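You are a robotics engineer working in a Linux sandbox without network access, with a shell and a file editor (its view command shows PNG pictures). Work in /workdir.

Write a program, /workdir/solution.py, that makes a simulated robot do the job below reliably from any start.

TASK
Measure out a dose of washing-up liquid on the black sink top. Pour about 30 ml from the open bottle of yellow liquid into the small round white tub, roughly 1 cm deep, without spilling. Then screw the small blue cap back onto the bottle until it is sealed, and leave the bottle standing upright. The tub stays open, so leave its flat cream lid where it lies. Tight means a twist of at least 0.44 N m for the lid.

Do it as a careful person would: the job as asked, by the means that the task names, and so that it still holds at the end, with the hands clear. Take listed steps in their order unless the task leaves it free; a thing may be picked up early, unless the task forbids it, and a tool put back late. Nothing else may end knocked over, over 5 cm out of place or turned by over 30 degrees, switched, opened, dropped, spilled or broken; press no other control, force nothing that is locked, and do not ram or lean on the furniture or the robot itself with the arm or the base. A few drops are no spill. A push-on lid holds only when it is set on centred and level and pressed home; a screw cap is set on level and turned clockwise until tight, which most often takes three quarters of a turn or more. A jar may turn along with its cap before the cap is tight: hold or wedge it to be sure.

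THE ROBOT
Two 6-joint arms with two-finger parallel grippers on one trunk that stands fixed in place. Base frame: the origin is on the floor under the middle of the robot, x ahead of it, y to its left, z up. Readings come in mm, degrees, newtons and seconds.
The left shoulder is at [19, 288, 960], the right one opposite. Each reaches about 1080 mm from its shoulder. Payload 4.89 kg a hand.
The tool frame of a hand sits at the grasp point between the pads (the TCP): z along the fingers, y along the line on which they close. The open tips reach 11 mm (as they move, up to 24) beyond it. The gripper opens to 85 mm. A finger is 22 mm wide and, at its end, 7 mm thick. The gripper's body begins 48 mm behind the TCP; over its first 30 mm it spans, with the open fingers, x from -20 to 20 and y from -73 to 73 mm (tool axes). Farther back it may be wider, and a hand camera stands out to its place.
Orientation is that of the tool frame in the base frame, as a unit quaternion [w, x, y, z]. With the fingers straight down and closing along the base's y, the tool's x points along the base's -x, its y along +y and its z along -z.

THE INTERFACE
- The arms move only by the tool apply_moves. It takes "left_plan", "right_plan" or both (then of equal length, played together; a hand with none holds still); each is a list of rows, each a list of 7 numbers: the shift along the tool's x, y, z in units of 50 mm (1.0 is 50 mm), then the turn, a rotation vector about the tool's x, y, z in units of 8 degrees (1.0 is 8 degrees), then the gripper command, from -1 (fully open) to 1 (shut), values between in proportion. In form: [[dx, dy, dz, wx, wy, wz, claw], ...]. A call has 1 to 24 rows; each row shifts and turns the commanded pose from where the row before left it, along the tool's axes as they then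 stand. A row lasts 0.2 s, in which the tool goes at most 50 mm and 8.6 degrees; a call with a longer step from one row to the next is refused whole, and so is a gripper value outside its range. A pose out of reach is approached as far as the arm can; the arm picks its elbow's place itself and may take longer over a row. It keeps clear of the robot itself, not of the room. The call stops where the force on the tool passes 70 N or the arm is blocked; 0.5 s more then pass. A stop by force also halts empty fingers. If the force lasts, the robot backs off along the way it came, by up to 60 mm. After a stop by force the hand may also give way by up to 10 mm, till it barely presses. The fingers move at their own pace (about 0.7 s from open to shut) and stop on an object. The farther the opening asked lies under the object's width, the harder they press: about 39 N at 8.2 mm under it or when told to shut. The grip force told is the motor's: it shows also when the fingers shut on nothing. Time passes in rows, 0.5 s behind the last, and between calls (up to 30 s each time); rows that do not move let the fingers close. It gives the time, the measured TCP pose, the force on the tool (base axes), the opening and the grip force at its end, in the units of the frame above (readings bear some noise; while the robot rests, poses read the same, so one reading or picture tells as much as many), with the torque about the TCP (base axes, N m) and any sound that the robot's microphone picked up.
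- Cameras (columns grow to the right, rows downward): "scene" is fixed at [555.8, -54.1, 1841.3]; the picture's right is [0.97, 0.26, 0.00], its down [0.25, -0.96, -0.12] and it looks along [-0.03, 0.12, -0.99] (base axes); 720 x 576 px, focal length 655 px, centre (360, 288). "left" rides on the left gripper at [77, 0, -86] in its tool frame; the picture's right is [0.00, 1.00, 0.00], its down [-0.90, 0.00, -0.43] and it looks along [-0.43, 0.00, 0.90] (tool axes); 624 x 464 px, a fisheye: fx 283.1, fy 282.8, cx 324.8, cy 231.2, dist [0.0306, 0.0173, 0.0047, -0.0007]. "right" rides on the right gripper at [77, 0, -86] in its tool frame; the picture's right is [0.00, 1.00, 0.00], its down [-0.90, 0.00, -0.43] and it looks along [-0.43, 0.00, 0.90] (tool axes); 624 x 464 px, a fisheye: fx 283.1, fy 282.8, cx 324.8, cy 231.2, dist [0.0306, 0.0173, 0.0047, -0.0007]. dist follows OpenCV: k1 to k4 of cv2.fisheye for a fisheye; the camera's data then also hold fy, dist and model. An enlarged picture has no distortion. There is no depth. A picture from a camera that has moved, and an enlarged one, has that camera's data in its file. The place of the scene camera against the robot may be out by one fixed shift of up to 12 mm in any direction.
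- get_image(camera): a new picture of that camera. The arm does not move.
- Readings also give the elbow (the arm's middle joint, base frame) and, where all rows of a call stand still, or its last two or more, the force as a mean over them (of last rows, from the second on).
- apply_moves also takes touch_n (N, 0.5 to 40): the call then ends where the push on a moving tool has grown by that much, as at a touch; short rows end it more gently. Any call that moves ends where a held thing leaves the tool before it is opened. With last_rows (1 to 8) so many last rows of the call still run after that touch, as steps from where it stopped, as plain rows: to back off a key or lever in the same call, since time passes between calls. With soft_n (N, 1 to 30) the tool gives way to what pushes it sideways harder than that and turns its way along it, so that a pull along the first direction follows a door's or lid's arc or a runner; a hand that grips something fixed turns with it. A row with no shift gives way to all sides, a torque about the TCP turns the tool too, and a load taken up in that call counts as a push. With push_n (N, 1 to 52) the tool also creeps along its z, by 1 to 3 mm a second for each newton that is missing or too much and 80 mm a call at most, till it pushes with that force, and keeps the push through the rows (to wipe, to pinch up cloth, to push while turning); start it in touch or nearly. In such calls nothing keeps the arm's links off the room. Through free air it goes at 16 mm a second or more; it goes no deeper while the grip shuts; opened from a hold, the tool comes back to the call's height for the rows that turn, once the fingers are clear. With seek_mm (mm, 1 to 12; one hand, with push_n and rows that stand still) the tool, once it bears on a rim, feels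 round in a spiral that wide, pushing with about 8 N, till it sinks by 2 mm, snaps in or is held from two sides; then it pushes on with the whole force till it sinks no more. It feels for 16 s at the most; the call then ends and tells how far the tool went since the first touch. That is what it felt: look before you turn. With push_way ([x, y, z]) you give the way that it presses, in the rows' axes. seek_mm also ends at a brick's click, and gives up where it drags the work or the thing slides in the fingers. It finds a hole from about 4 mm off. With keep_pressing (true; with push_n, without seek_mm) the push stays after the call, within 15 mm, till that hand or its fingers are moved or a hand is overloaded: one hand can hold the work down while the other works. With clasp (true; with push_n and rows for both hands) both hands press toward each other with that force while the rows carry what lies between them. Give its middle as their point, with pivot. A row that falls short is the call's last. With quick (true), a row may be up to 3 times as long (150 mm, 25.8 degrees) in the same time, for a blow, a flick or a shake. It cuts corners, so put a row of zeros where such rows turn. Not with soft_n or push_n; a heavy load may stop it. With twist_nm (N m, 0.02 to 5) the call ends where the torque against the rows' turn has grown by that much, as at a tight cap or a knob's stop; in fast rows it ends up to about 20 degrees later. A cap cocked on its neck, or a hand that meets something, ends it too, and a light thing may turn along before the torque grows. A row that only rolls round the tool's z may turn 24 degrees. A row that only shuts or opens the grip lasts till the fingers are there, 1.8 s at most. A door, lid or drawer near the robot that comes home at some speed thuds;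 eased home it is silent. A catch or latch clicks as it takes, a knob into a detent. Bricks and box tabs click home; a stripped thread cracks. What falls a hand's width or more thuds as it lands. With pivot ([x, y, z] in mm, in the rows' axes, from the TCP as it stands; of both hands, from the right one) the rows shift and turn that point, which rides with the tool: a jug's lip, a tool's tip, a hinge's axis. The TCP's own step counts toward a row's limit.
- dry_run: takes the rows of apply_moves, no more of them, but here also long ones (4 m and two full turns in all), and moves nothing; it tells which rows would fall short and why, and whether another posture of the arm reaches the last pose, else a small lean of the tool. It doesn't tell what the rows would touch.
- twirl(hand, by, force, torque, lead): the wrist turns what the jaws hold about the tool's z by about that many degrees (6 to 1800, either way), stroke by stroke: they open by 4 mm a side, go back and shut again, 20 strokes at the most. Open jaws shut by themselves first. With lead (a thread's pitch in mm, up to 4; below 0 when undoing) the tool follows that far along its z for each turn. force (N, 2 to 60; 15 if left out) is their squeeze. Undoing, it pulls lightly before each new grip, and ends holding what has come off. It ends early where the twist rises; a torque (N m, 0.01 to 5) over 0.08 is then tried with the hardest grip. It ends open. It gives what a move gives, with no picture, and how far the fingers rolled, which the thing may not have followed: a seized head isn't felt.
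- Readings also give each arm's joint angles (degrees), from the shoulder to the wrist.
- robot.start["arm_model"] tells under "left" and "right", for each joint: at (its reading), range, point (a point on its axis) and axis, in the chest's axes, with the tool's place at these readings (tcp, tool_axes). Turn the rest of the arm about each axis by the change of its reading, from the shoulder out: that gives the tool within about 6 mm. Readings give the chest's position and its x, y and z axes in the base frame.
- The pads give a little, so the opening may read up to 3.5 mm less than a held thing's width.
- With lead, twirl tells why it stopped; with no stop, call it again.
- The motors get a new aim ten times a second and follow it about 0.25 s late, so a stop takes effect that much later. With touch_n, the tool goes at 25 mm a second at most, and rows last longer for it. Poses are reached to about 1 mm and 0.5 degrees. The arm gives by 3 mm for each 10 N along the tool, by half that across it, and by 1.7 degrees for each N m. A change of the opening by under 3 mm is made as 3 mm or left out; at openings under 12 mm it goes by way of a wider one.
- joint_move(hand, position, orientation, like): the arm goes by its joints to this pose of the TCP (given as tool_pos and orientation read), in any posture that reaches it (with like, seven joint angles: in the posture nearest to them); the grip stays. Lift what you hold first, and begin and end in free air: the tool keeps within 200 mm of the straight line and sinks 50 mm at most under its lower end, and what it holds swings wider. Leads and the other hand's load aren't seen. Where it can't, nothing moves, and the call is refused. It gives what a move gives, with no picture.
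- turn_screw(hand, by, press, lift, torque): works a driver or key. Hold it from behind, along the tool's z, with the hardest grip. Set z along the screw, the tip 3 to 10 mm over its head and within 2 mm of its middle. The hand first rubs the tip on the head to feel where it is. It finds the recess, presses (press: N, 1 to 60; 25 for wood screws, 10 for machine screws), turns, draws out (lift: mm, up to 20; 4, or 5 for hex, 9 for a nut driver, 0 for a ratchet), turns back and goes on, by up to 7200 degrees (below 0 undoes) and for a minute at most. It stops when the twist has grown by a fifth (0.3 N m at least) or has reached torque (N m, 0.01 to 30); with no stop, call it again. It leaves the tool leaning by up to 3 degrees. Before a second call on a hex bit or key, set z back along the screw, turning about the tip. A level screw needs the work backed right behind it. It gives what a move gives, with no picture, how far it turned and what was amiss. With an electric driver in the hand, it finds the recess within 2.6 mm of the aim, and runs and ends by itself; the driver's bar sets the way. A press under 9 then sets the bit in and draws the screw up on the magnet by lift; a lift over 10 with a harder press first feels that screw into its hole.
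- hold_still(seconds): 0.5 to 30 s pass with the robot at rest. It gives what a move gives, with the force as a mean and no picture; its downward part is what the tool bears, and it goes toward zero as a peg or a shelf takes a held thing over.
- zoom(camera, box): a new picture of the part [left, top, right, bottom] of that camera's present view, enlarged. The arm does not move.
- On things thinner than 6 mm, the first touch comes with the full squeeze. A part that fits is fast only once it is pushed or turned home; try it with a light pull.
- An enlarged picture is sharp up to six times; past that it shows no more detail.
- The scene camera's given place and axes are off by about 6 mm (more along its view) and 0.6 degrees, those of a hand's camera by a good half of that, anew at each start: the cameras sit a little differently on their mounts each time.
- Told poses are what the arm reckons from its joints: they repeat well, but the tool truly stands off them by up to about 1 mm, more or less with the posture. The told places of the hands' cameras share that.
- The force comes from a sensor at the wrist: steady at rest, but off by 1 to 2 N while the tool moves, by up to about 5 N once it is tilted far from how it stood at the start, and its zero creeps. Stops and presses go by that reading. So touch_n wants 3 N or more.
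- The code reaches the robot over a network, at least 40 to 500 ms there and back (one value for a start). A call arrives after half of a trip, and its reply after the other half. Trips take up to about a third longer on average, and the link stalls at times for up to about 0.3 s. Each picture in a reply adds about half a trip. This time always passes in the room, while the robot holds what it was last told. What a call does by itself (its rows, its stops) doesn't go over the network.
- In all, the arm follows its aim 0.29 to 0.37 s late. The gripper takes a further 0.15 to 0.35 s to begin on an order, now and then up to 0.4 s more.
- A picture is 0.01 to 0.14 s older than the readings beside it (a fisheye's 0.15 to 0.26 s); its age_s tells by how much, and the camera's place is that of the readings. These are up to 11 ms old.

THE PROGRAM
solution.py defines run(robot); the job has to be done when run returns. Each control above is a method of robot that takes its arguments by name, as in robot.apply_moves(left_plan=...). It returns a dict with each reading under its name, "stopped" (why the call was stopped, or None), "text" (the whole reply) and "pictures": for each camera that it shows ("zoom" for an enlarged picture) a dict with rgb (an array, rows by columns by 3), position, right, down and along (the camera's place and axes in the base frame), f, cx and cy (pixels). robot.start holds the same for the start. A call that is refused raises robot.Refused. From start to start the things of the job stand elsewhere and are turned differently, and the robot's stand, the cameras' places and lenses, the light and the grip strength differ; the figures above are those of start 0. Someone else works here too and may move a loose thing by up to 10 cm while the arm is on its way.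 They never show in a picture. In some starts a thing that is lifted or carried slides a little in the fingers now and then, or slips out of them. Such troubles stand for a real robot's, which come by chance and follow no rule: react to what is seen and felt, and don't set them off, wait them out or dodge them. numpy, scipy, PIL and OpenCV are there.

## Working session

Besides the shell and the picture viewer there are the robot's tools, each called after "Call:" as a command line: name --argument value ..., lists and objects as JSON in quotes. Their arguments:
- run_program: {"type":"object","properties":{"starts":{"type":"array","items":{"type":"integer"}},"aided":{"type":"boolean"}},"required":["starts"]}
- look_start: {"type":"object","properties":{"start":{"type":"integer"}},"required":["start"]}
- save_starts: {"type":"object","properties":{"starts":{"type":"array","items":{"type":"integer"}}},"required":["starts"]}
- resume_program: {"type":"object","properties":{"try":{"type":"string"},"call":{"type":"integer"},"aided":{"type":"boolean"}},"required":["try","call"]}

Start 0 reads:
t: 0.0
left_tool_pos: [447.3, 158.2, 1224.9]
left_orientation: [0.0, 0.0, 1.0, 0.0]
left_force: [0.0, 0.0, 0.0]
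left_torque: [0.0, 0.0, 0.0]
left_grip_width: 85.2
left_grip_force: 0.1
left_joint angles: [17.4, -4.8, 0.0, 82.5, 77.8, 90.0, 17.4]
left_elbow: [24.0, 424.1, 1384.1]
right_tool_pos: [542.2, -268.2, 1202.2]
right_orientation: [0.0, 0.0, 1.0, 0.0]
right_force: [0.0, 0.0, 0.0]
right_torque: [0.0, 0.0, 0.0]
right_grip_width: 85.2
right_grip_force: 0.1
right_joint angles: [2.1, 0.0, 0.0, 81.3, 81.3, 90.0, 2.1]
right_elbow: [58.9, -413.0, 1384.9]
chest position: [0.0, -0.1, 960.1]
chest axes: [[1.0, -0.0002, 0.0], [0.0002, 1.0, 0.0], [0.0, 0.0, 1.0]]
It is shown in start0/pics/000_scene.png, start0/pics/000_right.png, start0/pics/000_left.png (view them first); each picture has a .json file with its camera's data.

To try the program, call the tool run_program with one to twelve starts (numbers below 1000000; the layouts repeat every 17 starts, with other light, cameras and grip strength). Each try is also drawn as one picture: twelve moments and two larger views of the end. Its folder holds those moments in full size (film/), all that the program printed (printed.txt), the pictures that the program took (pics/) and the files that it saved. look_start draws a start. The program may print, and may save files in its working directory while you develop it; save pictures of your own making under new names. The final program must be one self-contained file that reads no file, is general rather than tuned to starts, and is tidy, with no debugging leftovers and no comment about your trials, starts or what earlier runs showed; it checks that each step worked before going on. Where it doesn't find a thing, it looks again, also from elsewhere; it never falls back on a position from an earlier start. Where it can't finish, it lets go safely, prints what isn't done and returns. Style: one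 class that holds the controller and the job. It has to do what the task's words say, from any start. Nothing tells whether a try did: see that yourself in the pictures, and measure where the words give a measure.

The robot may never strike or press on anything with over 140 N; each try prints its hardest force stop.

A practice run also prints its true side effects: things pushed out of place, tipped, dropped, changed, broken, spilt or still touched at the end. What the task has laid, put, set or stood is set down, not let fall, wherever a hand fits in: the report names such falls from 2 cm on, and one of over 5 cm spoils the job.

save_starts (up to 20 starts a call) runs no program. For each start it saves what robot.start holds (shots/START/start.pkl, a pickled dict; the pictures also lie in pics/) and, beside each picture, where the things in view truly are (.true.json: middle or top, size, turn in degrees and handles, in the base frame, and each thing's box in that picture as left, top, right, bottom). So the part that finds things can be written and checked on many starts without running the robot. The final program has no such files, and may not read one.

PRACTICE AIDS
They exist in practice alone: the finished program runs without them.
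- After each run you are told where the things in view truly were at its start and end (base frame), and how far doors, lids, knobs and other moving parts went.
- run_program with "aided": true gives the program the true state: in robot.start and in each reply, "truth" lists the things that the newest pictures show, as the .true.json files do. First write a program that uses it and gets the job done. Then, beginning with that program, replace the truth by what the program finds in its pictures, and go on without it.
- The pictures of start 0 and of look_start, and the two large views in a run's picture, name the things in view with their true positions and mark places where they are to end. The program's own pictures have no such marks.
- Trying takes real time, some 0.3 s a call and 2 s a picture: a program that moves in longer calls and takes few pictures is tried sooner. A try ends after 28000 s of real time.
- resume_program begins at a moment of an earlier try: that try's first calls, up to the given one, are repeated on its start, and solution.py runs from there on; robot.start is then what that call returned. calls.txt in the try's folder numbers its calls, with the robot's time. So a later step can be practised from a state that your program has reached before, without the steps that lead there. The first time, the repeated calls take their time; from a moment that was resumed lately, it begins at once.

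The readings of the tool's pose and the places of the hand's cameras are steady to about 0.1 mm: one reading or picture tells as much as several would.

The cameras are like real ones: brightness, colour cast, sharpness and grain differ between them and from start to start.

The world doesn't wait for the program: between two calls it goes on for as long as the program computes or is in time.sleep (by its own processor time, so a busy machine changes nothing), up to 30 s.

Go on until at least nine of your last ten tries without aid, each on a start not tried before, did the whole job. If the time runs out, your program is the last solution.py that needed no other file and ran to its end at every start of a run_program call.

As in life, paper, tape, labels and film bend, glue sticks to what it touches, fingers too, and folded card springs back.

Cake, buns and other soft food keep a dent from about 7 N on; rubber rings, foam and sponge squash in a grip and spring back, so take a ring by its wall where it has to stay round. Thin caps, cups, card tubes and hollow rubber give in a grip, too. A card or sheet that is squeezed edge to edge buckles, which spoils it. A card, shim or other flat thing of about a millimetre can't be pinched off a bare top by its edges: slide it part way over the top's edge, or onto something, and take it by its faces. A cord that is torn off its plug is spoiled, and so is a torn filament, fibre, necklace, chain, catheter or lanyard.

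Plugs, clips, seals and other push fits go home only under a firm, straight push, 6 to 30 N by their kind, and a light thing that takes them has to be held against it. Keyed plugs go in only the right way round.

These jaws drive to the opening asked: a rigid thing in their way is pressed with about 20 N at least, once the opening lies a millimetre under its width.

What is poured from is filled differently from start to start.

```bash
cd /workdir; ls -laR . | head -50; for f in start0/pics/*.json; do echo $f; cat $f; echo; done; nproc; free -g; python3 -V
```

```text
.:
total 16
drwxr-xr-x  4 agent agent 4096 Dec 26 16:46 .
drwxr-xr-x 22 root  root  4096 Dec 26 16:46 ..
drwxr-xr-x  2 agent agent 4096 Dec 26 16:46 pics
drwxr-xr-x  3 agent agent 4096 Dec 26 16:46 start0

./pics:
total 8
drwxr-xr-x 2 agent agent 4096 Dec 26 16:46 .
drwxr-xr-x 4 agent agent 4096 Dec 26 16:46 ..

./start0:
total 12
drwxr-xr-x 3 agent agent 4096 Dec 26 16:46 .
drwxr-xr-x 4 agent agent 4096 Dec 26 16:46 ..
drwxr-xr-x 2 agent agent 4096 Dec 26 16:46 pics

./start0/pics:
total 1364
drwxr-xr-x 2 agent agent   4096 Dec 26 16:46 .
drwxr-xr-x 3 agent agent   4096 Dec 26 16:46 ..
-rw-r--r-- 1 agent agent    269 Jan  1  1970 000_left.json
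-rw-r--r-- 1 agent agent 399500 Jan  1  1970 000_left.png
-rw-r--r-- 1 agent agent    272 Jan  1  1970 000_right.json
-rw-r--r-- 1 agent agent 381376 Jan  1  1970 000_right.png
-rw-r--r-- 1 agent agent    194 Jan  1  1970 000_scene.json
-rw-r--r-- 1 agent agent 588649 Jan  1  1970 000_scene.png
start0/pics/000_left.json
{"position": [370.7, 157.5, 1310.2], "right": [-0.0005, 1.0, -0.0013], "down": [0.9026, 0.001, 0.4305], "along": [0.4305, -0.001, -0.9026], "f": 283.1, "cx": 324.8, "cy": 231.2, "fy": 282.8, "dist": [0.0306, 0.0173, 0.0047, -0.0007], "model": "fisheye", "age_s": 0.251}
start0/pics/000_right.json
{"position": [465.5, -267.7, 1288.6], "right": [0.0006, 1.0, -0.0006], "down": [0.9029, -0.0003, 0.4299], "along": [0.4299, -0.0008, -0.9029], "f": 283.1, "cx": 324.8, "cy": 231.2, "fy": 282.8, "dist": [0.0306, 0.0173, 0.0047, -0.0007], "model": "fisheye", "age_s": 0.239}
start0/pics/000_scene.json
{"position": [555.8, -54.1, 1841.3], "right": [0.9666, 0.2565, 0.0], "down": [0.2546, -0.9595, -0.1208], "along": [-0.031, 0.1167, -0.9927], "f": 654.8, "cx": 360.0, "cy": 288.0, "age_s": 0.049}
2
               total        used        free      shared  buff/cache   available
Mem:               3           0           3           0           0           3
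Swap:              0           0           0
Python 3.13.15
```

View /workdir/start0/pics/000_scene.png

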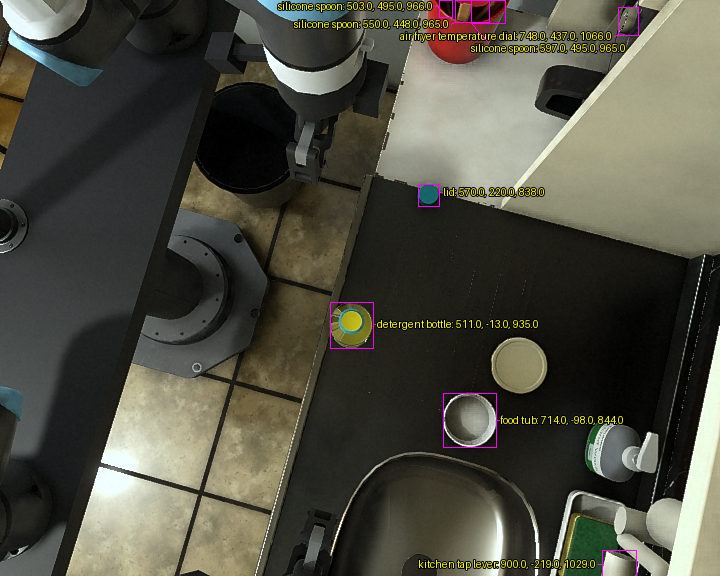

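View /workdir/start0/pics/000_right.png

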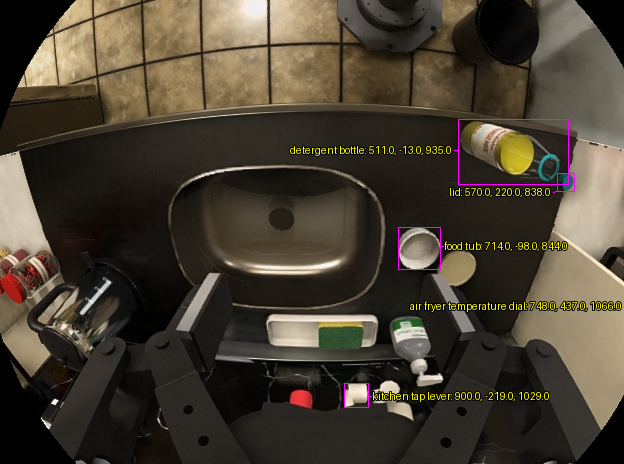

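View /workdir/start0/pics/000_left.png

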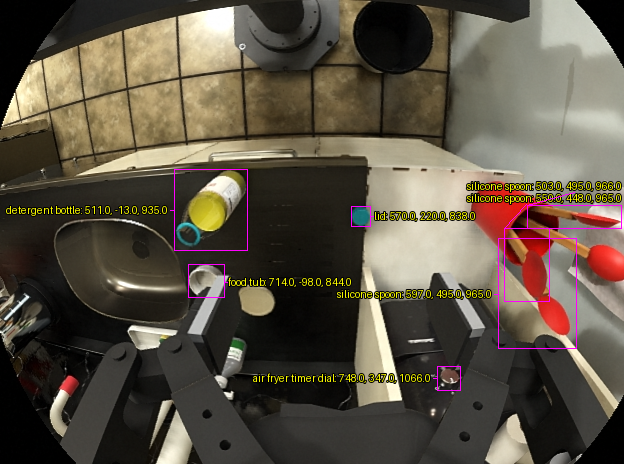

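Call:
save_starts --starts '[0,1,2,3,4,5,6,7,8,9,10,11,12,13,14,15,16]'

```text
shots/0: start.pkl, pics/000_scene.true.json, pics/000_right.true.json, pics/000_left.true.json
shots/1: start.pkl, pics/000_scene.true.json, pics/000_right.true.json, pics/000_left.true.json
shots/2: start.pkl, pics/000_scene.true.json, pics/000_right.true.json, pics/000_left.true.json
shots/3: start.pkl, pics/000_scene.true.json, pics/000_right.true.json, pics/000_left.true.json
shots/4: start.pkl, pics/000_scene.true.json, pics/000_right.true.json, pics/000_left.true.json
shots/5: start.pkl, pics/000_scene.true.json, pics/000_right.true.json, pics/000_left.true.json
shots/6: start.pkl, pics/000_scene.true.json, pics/000_right.true.json, pics/000_left.true.json
shots/7: start.pkl, pics/000_scene.true.json, pics/000_right.true.json, pics/000_left.true.json
shots/8: start.pkl, pics/000_scene.true.json, pics/000_right.true.json, pics/000_left.true.json
shots/9: start.pkl, pics/000_scene.true.json, pics/000_right.true.json, pics/000_left.true.json
shots/10: start.pkl, pics/000_scene.true.json, pics/000_right.true.json, pics/000_left.true.json
shots/11: start.pkl, pics/000_scene.true.json, pics/000_right.true.json, pics/000_left.true.json
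shots/12: start.pkl, pics/000_scene.true.json, pics/000_right.true.json, pics/000_left.true.json
shots/13: start.pkl, pics/000_scene.true.json, pics/000_right.true.json, pics/000_left.true.json
shots/14: start.pkl, pics/000_scene.true.json, pics/000_right.true.json, pics/000_left.true.json
shots/15: start.pkl, pics/000_scene.true.json, pics/000_right.true.json, pics/000_left.true.json
shots/16: start.pkl, pics/000_scene.true.json, pics/000_right.true.json, pics/000_left.true.json
```

```bash
cd /workdir; ls shots/0 shots/0/pics; cat shots/0/pics/000_scene.true.json; echo; cat shots/0/pics/000_right.true.json; echo; python3 -c "
import pickle
s=pickle.load(open('shots/0/start.pkl','rb'))
for k,v in s.items():
    if k=='pictures':
        for c,p in v.items(): print(c,{a:(b if a!='rgb' else b.shape) for a,b in p.items()})
    else: print(k,repr(v))
"
```

```text
shots/0:
pics
start.pkl

shots/0/pics:
000_left.json
000_left.png
000_left.true.json
000_right.json
000_right.png
000_right.true.json
000_scene.json
000_scene.png
000_scene.true.json
{"time_s": 0.0, "things": [{"name": "detergent bottle", "centre": [511.0, -13.0, 935.0], "size": [58.0, 58.0, 208.0], "yaw": -40.0, "tilt": 2, "foot_top_z": [829.0, 1040.0], "box": [330, 302, 373, 348]}, {"name": "food tub", "centre": [714.0, -98.0, 844.0], "size": [78.0, 78.0, 27.0], "yaw": -94.0, "tilt": 0, "foot_top_z": [830.0, 857.0], "box": [443, 393, 496, 447]}, {"name": "air fryer timer dial", "centre": [748.0, 347.0, 1066.0], "handles": [[747.0, 347.0, 1066.0]], "moves": "turns", "axis": [1.0, 0.0, 0.0], "pivot": [755.0, 347.0, 1066.0], "now": 0.0, "shut_open": [0.0, 270.0]}, {"name": "silicone spoon", "centre": [550.0, 448.0, 965.0], "size": [269.0, 52.0, 11.0], "yaw": -90.0, "tilt": 105, "foot_top_z": [834.0, 1096.0], "box":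 [455, 0, 489, 22]}, {"name": "kitchen tap lever", "centre": [900.0, -219.0, 1029.0], "handles": [[900.0, -229.0, 1070.0]], "moves": "turns", "axis": [0.0, -1.0, 0.0], "pivot": [900.0, -220.0, 1020.0], "now": 0.0, "shut_open": [0.0, 90.0], "box": [602, 550, 636, 576]}, {"name": "lid", "centre": [570.0, 220.0, 838.0], "size": [32.0, 32.0, 16.0], "yaw": -90.0, "tilt": 0, "foot_top_z": [830.0, 846.0], "box": [418, 184, 439, 206]}, {"name": "silicone spoon", "centre": [503.0, 495.0, 966.0], "size": [269.0, 52.0, 11.0], "yaw": 180.0, "tilt": 104, "foot_top_z": [834.0, 1097.0], "box": [439, 0, 452, 17]}, {"name": "air fryer temperature dial", "centre": [748.0, 437.0, 1066.0], "handles": [[747.0, 437.0, 1066.0]], "moves": "turns", "axis": [1.0, 0.0, 0.0], "pivot": [755.0, 437.0, 1066.0], "now": 0.0, "shut_open": [0.0, 270.0], "box": [618, 7, 638, 35]}, {"name": "silicone spoon", "centre": [597.0, 495.0, 965.0], "size": [269.0, 52.0, 11.0], "yaw": 0.0, "tilt": 105, "foot_top_z": [834.0, 1097.0], "box": [471, 0, 505, 23]}]}
{"time_s": 0.0, "things": [{"name": "detergent bottle", "centre": [511.0, -13.0, 935.0], "size": [58.0, 58.0, 208.0], "yaw": -40.0, "tilt": 2, "foot_top_z": [829.0, 1040.0], "box": [458, 119, 568, 184]}, {"name": "food tub", "centre": [714.0, -98.0, 844.0], "size": [78.0, 78.0, 27.0], "yaw": -94.0, "tilt": 0, "foot_top_z": [830.0, 857.0], "box": [398, 227, 440, 269]}, {"name": "air fryer timer dial", "centre": [748.0, 347.0, 1066.0], "handles": [[747.0, 347.0, 1066.0]], "moves": "turns", "axis": [1.0, 0.0, 0.0], "pivot": [755.0, 347.0, 1066.0], "now": 0.0, "shut_open": [0.0, 270.0]}, {"name": "silicone spoon", "centre": [550.0, 448.0, 965.0], "size": [269.0, 52.0, 11.0], "yaw": -90.0, "tilt": 105, "foot_top_z": [834.0, 1096.0]}, {"name": "kitchen tap lever", "centre":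 [900.0, -219.0, 1029.0], "handles": [[900.0, -229.0, 1070.0]], "moves": "turns", "axis": [0.0, -1.0, 0.0], "pivot": [900.0, -220.0, 1020.0], "now": 0.0, "shut_open": [0.0, 90.0], "box": [344, 383, 368, 407]}, {"name": "lid", "centre": [570.0, 220.0, 838.0], "size": [32.0, 32.0, 16.0], "yaw": -90.0, "tilt": 0, "foot_top_z": [830.0, 846.0], "box": [557, 173, 574, 191]}, {"name": "silicone spoon", "centre": [503.0, 495.0, 966.0], "size": [269.0, 52.0, 11.0], "yaw": 180.0, "tilt": 104, "foot_top_z": [834.0, 1097.0]}, {"name": "air fryer temperature dial", "centre": [748.0, 437.0, 1066.0], "handles": [[747.0, 437.0, 1066.0]], "moves": "turns", "axis": [1.0, 0.0, 0.0], "pivot": [755.0, 437.0, 1066.0], "now": 0.0, "shut_open": [0.0, 270.0], "box": [661, 303, 666, 313]}, {"name": "silicone spoon", "centre": [597.0, 495.0, 965.0], "size": [269.0, 52.0, 11.0], "yaw": 0.0, "tilt": 105, "foot_top_z": [834.0, 1097.0]}]}
stopped None
text 't: 0.0\nleft_tool_pos: [447.3, 158.2, 1224.9]\nleft_orientation: [0.0, 0.0, 1.0, 0.0]\nleft_force: [0.0, 0.0, 0.0]\nleft_torque: [0.0, 0.0, 0.0]\nleft_grip_width: 85.2\nleft_grip_force: 0.1\nleft_joint angles: [17.4, -4.8, 0.0, 82.5, 77.8, 90.0, 17.4]\nleft_elbow: [24.0, 424.1, 1384.1]\nright_tool_pos: [542.2, -268.2, 1202.2]\nright_orientation: [0.0, 0.0, 1.0, 0.0]\nright_force: [0.0, 0.0, 0.0]\nright_torque: [0.0, 0.0, 0.0]\nright_grip_width: 85.2\nright_grip_force: 0.1\nright_joint angles: [2.1, 0.0, 0.0, 81.3, 81.3, 90.0, 2.1]\nright_elbow: [58.9, -413.0, 1384.9]\nchest position: [0.0, -0.1, 960.1]\nchest axes: [[1.0, -0.0002, 0.0], [0.0002, 1.0, 0.0], [0.0, 0.0, 1.0]]'
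t 0.0
left_tool_pos [447.3, 158.2, 1224.9]
left_orientation [0.0, 0.0, 1.0, 0.0]
left_force [0.0, 0.0, 0.0]
left_torque [0.0, 0.0, 0.0]
left_grip_width 85.2
left_grip_force 0.1
left_joint angles [17.4, -4.8, 0.0, 82.5, 77.8, 90.0, 17.4]
left_elbow [24.0, 424.1, 1384.1]
right_tool_pos [542.2, -268.2, 1202.2]
right_orientation [0.0, 0.0, 1.0, 0.0]
right_force [0.0, 0.0, 0.0]
right_torque [0.0, 0.0, 0.0]
right_grip_width 85.2
right_grip_force 0.1
right_joint angles [2.1, 0.0, 0.0, 81.3, 81.3, 90.0, 2.1]
right_elbow [58.9, -413.0, 1384.9]
chest position [0.0, -0.1, 960.1]
chest axes [[1.0, -0.0002, 0.0], [0.0002, 1.0, 0.0], [0.0, 0.0, 1.0]]
scene {'position': array([ 555.8,  -54.1, 1841.3]), 'right': array([0.9666, 0.2565, 0.    ]), 'down': array([ 0.2546, -0.9595, -0.1208]), 'along': array([-0.031 ,  0.1167, -0.9927]), 'f': 654.8, 'cx': 360.0, 'cy': 288.0, 'age_s': 0.049, 'rgb': (576, 720, 3)}
right {'position': array([ 465.5, -267.7, 1288.6]), 'right': array([ 6.e-04,  1.e+00, -6.e-04]), 'down': array([ 9.029e-01, -3.000e-04,  4.299e-01]), 'along': array([ 4.299e-01, -8.000e-04, -9.029e-01]), 'f': 283.1, 'cx': 324.8, 'cy': 231.2, 'fy': 282.8, 'dist': array([ 0.0306,  0.0173,  0.0047, -0.0007]), 'model': 'fisheye', 'age_s': 0.239, 'rgb': (464, 624, 3)}
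left {'position': array([ 370.7,  157.5, 1310.2]), 'right': array([-5.0e-04,  1.0e+00, -1.3e-03]), 'down': array([0.9026, 0.001 , 0.4305]), 'along': array([ 0.4305, -0.001 , -0.9026]), 'f': 283.1, 'cx': 324.8, 'cy': 231.2, 'fy': 282.8, 'dist': array([ 0.0306,  0.0173,  0.0047, -0.0007]), 'model': 'fisheye', 'age_s': 0.251, 'rgb': (464, 624, 3)}
arm_model {'left': {'at': [17.39, -4.79, 0.0, 82.54, 77.78, 89.97, 17.41], 'range': [[-170.0, 170.0], [-95.0, 112.0], [0.0, 0.0], [2.0, 164.0], [-66.0, 273.0], [-170.0, 170.0], [-175.0, 175.0]], 'point': [[60.0, 420.0, 0.0], [18.8, 288.3, 0.0], [18.8, 288.3, 0.0], [24.0, 423.9, 423.5], [389.6, 309.5, 506.7], [351.6, 188.3, 506.7], [447.1, 158.3, 406.8]], 'axis': [[0.0, 0.0, -1.0], [0.2988, 0.9543, 0.0], [0.0, 0.0, 0.0], [0.2988, 0.9543, 0.0], [-0.2988, -0.9543, 0.0], [0.9543, -0.2988, 0.0006], [-0.0004, 0.0007, 1.0]], 'slides': [False, False, False, False, False, False, False], 'tcp': [447.2, 158.2, 264.8], 'tool_axes': [[-1.0, -0.0004, -0.0004], [-0.0004, 1.0, -0.0007], [0.0004, -0.0007, -1.0]]}, 'right': {'at': [2.11, -0.03, 0.0, 81.33, 81.29, 90.01, 2.13], 'range': [[-170.0, 170.0], [-95.0, 112.0], [0.0, 0.0], [2.0, 164.0], [-66.0, 273.0], [-170.0, 170.0], [-175.0, 175.0]], 'point': [[60.0, -420.0, 0.0], [54.9, -282.1, 0.0], [54.9, -282.1, 0.0], [59.5, -413.0, 425.0], [446.8, -398.8, 484.3], [442.1, -271.9, 484.3], [542.0, -268.2, 384.3]], 'axis': [[0.0, 0.0, 1.0], [-0.0368, 0.9993, 0.0], [0.0, 0.0, 0.0], [-0.0368, 0.9993, 0.0], [0.0368, -0.9993, 0.0], [-0.9993, -0.0368, 0.0002], [-0.0002, -0.0001, -1.0]], 'slides': [False, False, False, False, False, False, False], 'tcp': [542.0, -268.2, 242.2], 'tool_axes': [[-1.0, 0.0004, 0.0002], [0.0004, 1.0, -0.0001], [-0.0002, -0.0001, -1.0]]}}
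```

```bash
cd /workdir; cat > show_truth.py <<'E'
import pickle,json,sys,glob
import numpy as np
for i in map(int,sys.argv[1:]):
    s=pickle.load(open(f'shots/{i}/start.pkl','rb'))
    T={}
    for c in ['scene','left','right']:
        for t in json.load(open(f'shots/{i}/pics/000_{c}.true.json'))['things']:
            T.setdefault(t['name'],t)
    print(i,'L',s['left_tool_pos'],s['left_orientation'],'R',s['right_tool_pos'],s['right_orientation'],'chest',s['chest position'],s['chest axes'][0],'cam',s['scene']['position'],s['scene']['along'],s['scene']['f'])
    for n in T:
        if n in('detergent bottle','food tub','lid','kitchen tap lever','air fryer timer dial'):
            t=T[n];print('    ',n,t['centre'],t.get('size'),t.get('yaw'),t.get('tilt'),t.get('foot_top_z'),t.get('axis'))
    print('    ',[n for n in T])
E
python3 show_truth.py $(seq 0 16)
python3 -c "
from PIL import Image
for k,r in enumerate([range(0,6),range(6,12),range(12,17)]):
    W=Image.new('RGB',(720*3,576*2))
    for j,i in enumerate(r):
        import pickle
        s=pickle.load(open(f'shots/{i}/start.pkl','rb'))
        W.paste(Image.fromarray(s['scene']['rgb']),(720*(j%3),576*(j//3)))
    W.save(f'pics/sheet{k}.png')
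"
```

```text
Traceback (most recent call last):
  File "/workdir/show_truth.py", line 9, in <module>
    print(i,'L',s['left_tool_pos'],s['left_orientation'],'R',s['right_tool_pos'],s['right_orientation'],'chest',s['chest position'],s['chest axes'][0],'cam',s['scene']['position'],s['scene']['along'],s['scene']['f'])
                                                                                                                                                             ~^^^^^^^^^
KeyError: 'scene'
Traceback (most recent call last):
  File "<string>", line 8, in <module>
    W.paste(Image.fromarray(s['scene']['rgb']),(720*(j%3),576*(j//3)))
                            ~^^^^^^^^^
KeyError: 'scene'
```

View /workdir/pics/sheet0.png

```text
The path /workdir/pics/sheet0.png does not exist. Please provide a valid path.
```

```bash
cd /workdir; sed -i "s/s\['scene'\]/s['pictures']['scene']/g" show_truth.py
python3 show_truth.py $(seq 0 16)
python3 -c "
from PIL import Image
for k,r in enumerate([range(0,6),range(6,12),range(12,17)]):
    W=Image.new('RGB',(720*3,576*2))
    for j,i in enumerate(r):
        import pickle
        s=pickle.load(open(f'shots/{i}/start.pkl','rb'))
        W.paste(Image.fromarray(s['pictures']['scene']['rgb']),(720*(j%3),576*(j//3)))
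    W.save(f'pics/sheet{k}.png')
"
```

```text
0 L [447.3, 158.2, 1224.9] [0.0, 0.0, 1.0, 0.0] R [542.2, -268.2, 1202.2] [0.0, 0.0, 1.0, 0.0] chest [0.0, -0.1, 960.1] [1.0, -0.0002, 0.0] cam [ 555.8  -54.1 1841.3] [-0.031   0.1167 -0.9927] 654.8
     detergent bottle [511.0, -13.0, 935.0] [58.0, 58.0, 208.0] -40.0 2 [829.0, 1040.0] None
     food tub [714.0, -98.0, 844.0] [78.0, 78.0, 27.0] -94.0 0 [830.0, 857.0] None
     air fryer timer dial [748.0, 347.0, 1066.0] None None None None [1.0, 0.0, 0.0]
     kitchen tap lever [900.0, -219.0, 1029.0] None None None None [0.0, -1.0, 0.0]
     lid [570.0, 220.0, 838.0] [32.0, 32.0, 16.0] -90.0 0 [830.0, 846.0] None
     ['detergent bottle', 'food tub', 'air fryer timer dial', 'silicone spoon', 'kitchen tap lever', 'lid', 'air fryer temperature dial']
1 L [410.1, 237.9, 1262.4] [0.0, 0.0, 1.0, 0.0] R [445.9, -161.1, 1243.5] [0.0, 0.001, 1.0, 0.0] chest [-0.1, 0.0, 960.1] [1.0, -0.0002, 0.0] cam [  234.5 -1010.8  1299.8] [ 0.2616  0.9356 -0.2371] 791.3
     detergent bottle [695.0, 47.0, 934.0] [58.0, 58.0, 208.0] 107.0 0 [830.0, 1038.0] None
     food tub [566.0, -158.0, 844.0] [78.0, 78.0, 27.0] 0.0 0 [830.0, 857.0] None
     air fryer timer dial [798.0, 297.0, 1066.0] None None None None [1.0, 0.0, 0.0]
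     ['detergent bottle', 'food tub', 'silicone spoon', 'white cloth', 'air fryer timer dial']
2 L [431.7, 196.8, 1254.5] [0.001, 0.0, 1.0, 0.0] R [452.8, -139.7, 1231.1] [0.0, 0.0, 1.0, 0.0] chest [0.1, 0.0, 959.9] [1.0, -0.0002, 0.0] cam [ 541.6   49.4 1825.7] [-0.1539 -0.0966 -0.9834] 736.6
     detergent bottle [511.0, 34.0, 934.0] [58.0, 58.0, 208.0] -145.0 0 [830.0, 1038.0] None
     food tub [517.0, -193.0, 844.0] [78.0, 78.0, 27.0] -28.0 0 [830.0, 857.0] None
     air fryer timer dial [748.0, 297.0, 1066.0] None None None None [1.0, 0.0, 0.0]
     lid [570.0, 170.0, 838.0] [32.0, 32.0, 16.0] -90.0 0 [830.0, 846.0] None
     ['detergent bottle', 'food tub', 'silicone spoon', 'air fryer timer dial', 'air fryer temperature dial', 'white cloth', 'lid', 'squashed roll of baking paper']
3 L [378.0, 90.6, 1262.7] [0.0, 0.001, 1.0, 0.0] R [469.1, -306.4, 1219.4] [-0.001, 0.0, 1.0, 0.001] chest [0.1, 0.0, 960.0] [1.0, 0.0, 0.0] cam [ 659.8 -171.4 1792.6] [-0.2446  0.1388 -0.9596] 689.2
     detergent bottle [670.0, -122.0, 934.0] [58.0, 58.0, 208.0] 163.0 0 [830.0, 1038.0] None
     food tub [569.0, -87.0, 844.0] [78.0, 78.0, 27.0] 89.0 0 [830.0, 857.0] None
     ['detergent bottle', 'food tub']
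4 L [432.6, 195.3, 1256.2] [0.0, 0.0, 1.0, -0.001] R [362.4, -138.3, 1275.5] [-0.001, 0.001, 1.0, 0.002] chest [0.2, 0.1, 960.1] [1.0, 0.0, 0.0] cam [ 385.9 -721.  1197.6] [ 0.1341  0.9645 -0.2277] 676.0
     detergent bottle [696.0, 108.0, 934.0] [58.0, 58.0, 208.0] -120.0 0 [830.0, 1038.0] None
     food tub [561.0, -165.0, 844.0] [78.0, 78.0, 27.0] 164.0 0 [830.0, 857.0] None
     air fryer timer dial [748.0, 297.0, 1066.0] None None None None [1.0, 0.0, 0.0]
     lid [570.0, 170.0, 838.0] [32.0, 32.0, 16.0] -90.0 0 [830.0, 846.0] None
     ['detergent bottle', 'food tub', 'silicone spoon', 'air fryer timer dial', 'air fryer temperature dial', 'white cloth', 'lid']
5 L [492.6, 265.5, 1217.3] [0.0, 0.0, 1.0, -0.001] R [440.1, -177.3, 1234.8] [0.001, 0.0, 1.0, 0.0] chest [-0.1, 0.0, 959.9] [1.0, 0.0, 0.0] cam [ 640.8  134.  2151.2] [-0.1786 -0.0923 -0.9796] 791.3
     detergent bottle [632.0, 22.0, 934.0] [58.0, 58.0, 208.0] 130.0 0 [830.0, 1038.0] None
     food tub [570.0, -122.0, 844.0] [78.0, 78.0, 27.0] 93.0 0 [830.0, 857.0] None
     air fryer timer dial [748.0, 347.0, 1066.0] None None None None [1.0, 0.0, 0.0]
     lid [570.0, 220.0, 838.0] [32.0, 32.0, 16.0] -90.0 0 [830.0, 846.0] None
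     ['detergent bottle', 'food tub', 'air fryer timer dial', 'silicone spoon', 'air fryer temperature dial', 'squashed roll of baking paper', 'lid', 'white cloth', 'utensil pot', 'air fryer basket']
6 L [596.3, 322.3, 1171.6] [0.0, 0.0, 1.0, 0.0] R [443.2, -170.0, 1237.3] [0.002, -0.001, 1.0, 0.0] chest [0.1, -0.1, 959.9] [1.0, 0.0, 0.0] cam [ 681.8   99.1 1875.7] [-0.1657 -0.1506 -0.9746] 791.3
     detergent bottle [715.0, 114.0, 934.0] [58.0, 58.0, 208.0] -156.0 0 [830.0, 1038.0] None
     food tub [696.0, -179.0, 844.0] [78.0, 78.0, 27.0] -9.0 0 [830.0, 857.0] None
     air fryer timer dial [798.0, 297.0, 1066.0] None None None None [1.0, 0.0, 0.0]
     lid [620.0, 170.0, 838.0] [32.0, 32.0, 16.0] -90.0 0 [830.0, 846.0] None
     ['detergent bottle', 'food tub', 'silicone spoon', 'air fryer timer dial', 'air fryer temperature dial', 'white cloth', 'squashed roll of baking paper', 'utensil pot', 'air fryer basket', 'lid']
7 L [438.7, 178.9, 1220.2] [0.0, 0.0, 1.0, 0.0] R [485.6, -279.5, 1223.0] [0.0, 0.0, 1.0, 0.0] chest [-0.1, -0.0, 960.0] [1.0, -0.0002, 0.0] cam [ 537.   -46.2 2175.2] [-0.0729  0.0312 -0.9968] 791.3
     detergent bottle [537.0, -36.0, 934.0] [58.0, 58.0, 208.0] -179.0 0 [830.0, 1038.0] None
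     food tub [548.0, -192.0, 844.0] [78.0, 78.0, 27.0] 58.0 0 [830.0, 857.0] None
     air fryer timer dial [748.0, 297.0, 1066.0] None None None None [1.0, 0.0, 0.0]
     lid [570.0, 170.0, 838.0] [32.0, 32.0, 16.0] -90.0 0 [830.0, 846.0] None
     ['detergent bottle', 'food tub', 'silicone spoon', 'air fryer timer dial', 'lid', 'air fryer temperature dial', 'white cloth', 'utensil pot', 'squashed roll of baking paper']
8 L [426.9, 206.9, 1242.9] [0.0, 0.0, 1.0, 0.0] R [378.9, -83.3, 1240.3] [0.0, 0.0, 1.0, 0.0] chest [-0.1, 0.0, 960.1] [1.0, 0.0, 0.0] cam [ 715.7 -706.4 1192.6] [-0.3292  0.9162 -0.2286] 633.8
     detergent bottle [681.0, 90.0, 934.0] [58.0, 58.0, 208.0] -128.0 0 [830.0, 1038.0] None
     food tub [531.0, -165.0, 844.0] [78.0, 78.0, 27.0] 47.0 0 [830.0, 857.0] None
     air fryer timer dial [748.0, 297.0, 1066.0] None None None None [1.0, 0.0, 0.0]
     lid [570.0, 170.0, 838.0] [32.0, 32.0, 16.0] -90.0 0 [830.0, 846.0] None
     ['detergent bottle', 'food tub', 'silicone spoon', 'air fryer timer dial', 'air fryer temperature dial', 'white cloth', 'lid', 'utensil pot', 'squashed roll of baking paper']
9 L [537.9, 379.3, 1181.5] [0.001, 0.0, 1.0, 0.0] R [452.4, -142.1, 1232.0] [0.0, 0.0, 1.0, 0.0] chest [0.1, -0.1, 960.1] [1.0, -0.0002, 0.0] cam [ 201.2 -932.1 1286.8] [ 0.2841  0.9331 -0.2204] 791.3
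     detergent bottle [751.0, 106.0, 934.0] [58.0, 58.0, 208.0] 69.0 0 [830.0, 1038.0] None
     food tub [612.0, -66.0, 844.0] [78.0, 78.0, 27.0] -160.0 0 [830.0, 857.0] None
     air fryer timer dial [698.0, 347.0, 1066.0] None None None None [1.0, 0.0, 0.0]
     lid [520.0, 220.0, 838.0] [32.0, 32.0, 16.0] -90.0 0 [830.0, 846.0] None
     ['detergent bottle', 'food tub', 'air fryer timer dial', 'air fryer temperature dial', 'silicone spoon', 'squashed roll of baking paper', 'white cloth', 'utensil pot', 'air fryer basket', 'lid']
10 L [497.4, 256.7, 1213.1] [0.0, 0.002, 1.0, 0.0] R [552.7, -226.3, 1177.3] [-0.001, 0.001, 1.0, 0.001] chest [-0.0, 0.1, 960.2] [1.0, -0.0002, 0.0] cam [ 589.   34. 1835.] [-0.1379 -0.0545 -0.989 ] 780.8
     detergent bottle [674.0, 32.0, 934.0] [58.0, 58.0, 208.0] 73.0 0 [830.0, 1038.0] None
     food tub [575.0, -173.0, 844.0] [78.0, 78.0, 27.0] 50.0 0 [830.0, 857.0] None
     air fryer timer dial [748.0, 297.0, 1066.0] None None None None [1.0, 0.0, 0.0]
     kitchen tap lever [900.0, -269.0, 1029.0] None None None None [0.0, -1.0, 0.0]
     lid [570.0, 170.0, 838.0] [32.0, 32.0, 16.0] -90.0 0 [830.0, 846.0] None
     ['detergent bottle', 'food tub', 'silicone spoon', 'air fryer timer dial', 'air fryer temperature dial', 'white cloth', 'utensil pot', 'kitchen tap lever', 'lid', 'air fryer basket']
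11 L [484.3, 281.8, 1255.0] [0.001, 0.001, 1.0, 0.0] R [441.4, -171.8, 1253.7] [0.0, 0.0, 1.0, 0.0] chest [-0.1, 0.1, 960.0] [1.0, -0.0002, 0.0] cam [ 588.1   20.  1795. ] [-0.1016  0.021  -0.9946] 791.3
     detergent bottle [659.0, 57.0, 934.0] [58.0, 58.0, 208.0] -169.0 0 [830.0, 1038.0] None
     food tub [573.0, -57.0, 844.0] [78.0, 78.0, 27.0] 35.0 0 [830.0, 857.0] None
     air fryer timer dial [798.0, 297.0, 1066.0] None None None None [1.0, 0.0, 0.0]
     lid [620.0, 170.0, 838.0] [32.0, 32.0, 16.0] -90.0 0 [830.0, 846.0] None
     ['detergent bottle', 'food tub', 'silicone spoon', 'white cloth', 'air fryer timer dial', 'air fryer temperature dial', 'squashed roll of baking paper', 'utensil pot', 'lid']
12 L [509.4, 233.8, 1207.7] [0.0, 0.0, 1.0, 0.0] R [556.2, -237.5, 1184.2] [0.0, 0.0, 1.0, 0.0] chest [-0.1, 0.1, 960.0] [1.0, -0.0002, 0.0] cam [ 679.3  115.6 2142.4] [-0.1496 -0.098  -0.9839] 791.3
     detergent bottle [670.0, 69.0, 934.0] [58.0, 58.0, 208.0] 161.0 0 [830.0, 1038.0] None
     food tub [656.0, -98.0, 844.0] [78.0, 78.0, 27.0] 45.0 0 [830.0, 857.0] None
     air fryer timer dial [798.0, 297.0, 1066.0] None None None None [1.0, 0.0, 0.0]
     lid [620.0, 170.0, 838.0] [32.0, 32.0, 16.0] -90.0 0 [830.0, 846.0] None
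     kitchen tap lever [950.0, -269.0, 1029.0] None None None None [0.0, -1.0, 0.0]
     ['detergent bottle', 'food tub', 'silicone spoon', 'air fryer timer dial', 'air fryer temperature dial', 'white cloth', 'lid', 'utensil pot', 'squashed roll of baking paper', 'kitchen tap lever']
13 L [422.7, 215.4, 1248.3] [0.0, 0.0, 1.0, 0.0] R [373.6, -105.6, 1263.8] [0.0, -0.001, 1.0, -0.001] chest [-0.1, 0.0, 960.1] [1.0, 0.0, 0.0] cam [ 607.3   85.5 1839. ] [-0.1405 -0.097  -0.9853] 736.4
     detergent bottle [655.0, 154.0, 934.0] [58.0, 58.0, 208.0] 176.0 0 [830.0, 1038.0] None
     food tub [637.0, -171.0, 844.0] [78.0, 78.0, 27.0] 17.0 0 [830.0, 857.0] None
     air fryer timer dial [748.0, 297.0, 1066.0] None None None None [1.0, 0.0, 0.0]
     lid [570.0, 170.0, 838.0] [32.0, 32.0, 16.0] -90.0 0 [830.0, 846.0] None
     ['detergent bottle', 'food tub', 'silicone spoon', 'air fryer timer dial', 'white cloth', 'air fryer temperature dial', 'lid', 'utensil pot', 'squashed roll of baking paper']
14 L [509.4, 234.3, 1191.6] [0.001, 0.0, 1.0, 0.0] R [366.3, -128.2, 1276.4] [0.0, 0.0, 1.0, 0.0] chest [-0.0, 0.1, 960.0] [1.0, -0.0002, 0.0] cam [ 504.4   54.9 1812.1] [-0.0991 -0.0691 -0.9927] 771.6
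     detergent bottle [583.0, 44.0, 934.0] [58.0, 58.0, 208.0] -155.0 0 [830.0, 1038.0] None
     food tub [531.0, -127.0, 844.0] [78.0, 78.0, 27.0] 83.0 0 [830.0, 857.0] None
     air fryer timer dial [748.0, 297.0, 1066.0] None None None None [1.0, 0.0, 0.0]
     lid [570.0, 170.0, 838.0] [32.0, 32.0, 16.0] -90.0 0 [830.0, 846.0] None
     ['detergent bottle', 'food tub', 'silicone spoon', 'air fryer timer dial', 'air fryer temperature dial', 'squashed roll of baking paper', 'lid', 'utensil pot', 'white cloth', 'air fryer basket']
15 L [441.6, 173.8, 1229.8] [0.0, 0.0, 1.0, 0.0] R [437.3, -181.7, 1253.7] [0.0, 0.0, 1.0, 0.0] chest [-0.0, -0.1, 960.0] [1.0, -0.0002, 0.0] cam [  99.4 -650.3 1187.6] [ 0.5857  0.7983 -0.1401] 753.6
     detergent bottle [610.0, -42.0, 934.0] [58.0, 58.0, 208.0] -113.0 0 [830.0, 1038.0] None
     food tub [808.0, -152.0, 844.0] [78.0, 78.0, 27.0] 1.0 0 [830.0, 857.0] None
     air fryer timer dial [748.0, 297.0, 1066.0] None None None None [1.0, 0.0, 0.0]
     lid [570.0, 170.0, 838.0] [32.0, 32.0, 16.0] -90.0 0 [830.0, 846.0] None
     ['detergent bottle', 'food tub', 'silicone spoon', 'air fryer timer dial', 'air fryer temperature dial', 'lid', 'white cloth', 'squashed roll of baking paper']
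16 L [502.3, 248.5, 1174.6] [0.0, 0.0, 1.0, 0.0] R [374.7, -101.2, 1237.0] [0.0, 0.0, 1.0, 0.0] chest [0.1, -0.1, 959.9] [1.0, -0.0002, 0.0] cam [ 536.7   51.3 2137. ] [-0.1025  0.0064 -0.9947] 791.3
     detergent bottle [606.0, 82.0, 934.0] [58.0, 58.0, 208.0] 153.0 0 [830.0, 1038.0] None
     food tub [465.0, -69.0, 844.0] [78.0, 78.0, 27.0] -126.0 0 [830.0, 857.0] None
     air fryer timer dial [698.0, 347.0, 1066.0] None None None None [1.0, 0.0, 0.0]
     lid [520.0, 220.0, 838.0] [32.0, 32.0, 16.0] -90.0 0 [830.0, 846.0] None
     ['detergent bottle', 'food tub', 'air fryer timer dial', 'silicone spoon', 'air fryer temperature dial', 'lid', 'squashed roll of baking paper', 'utensil pot', 'air fryer basket', 'white cloth']
```

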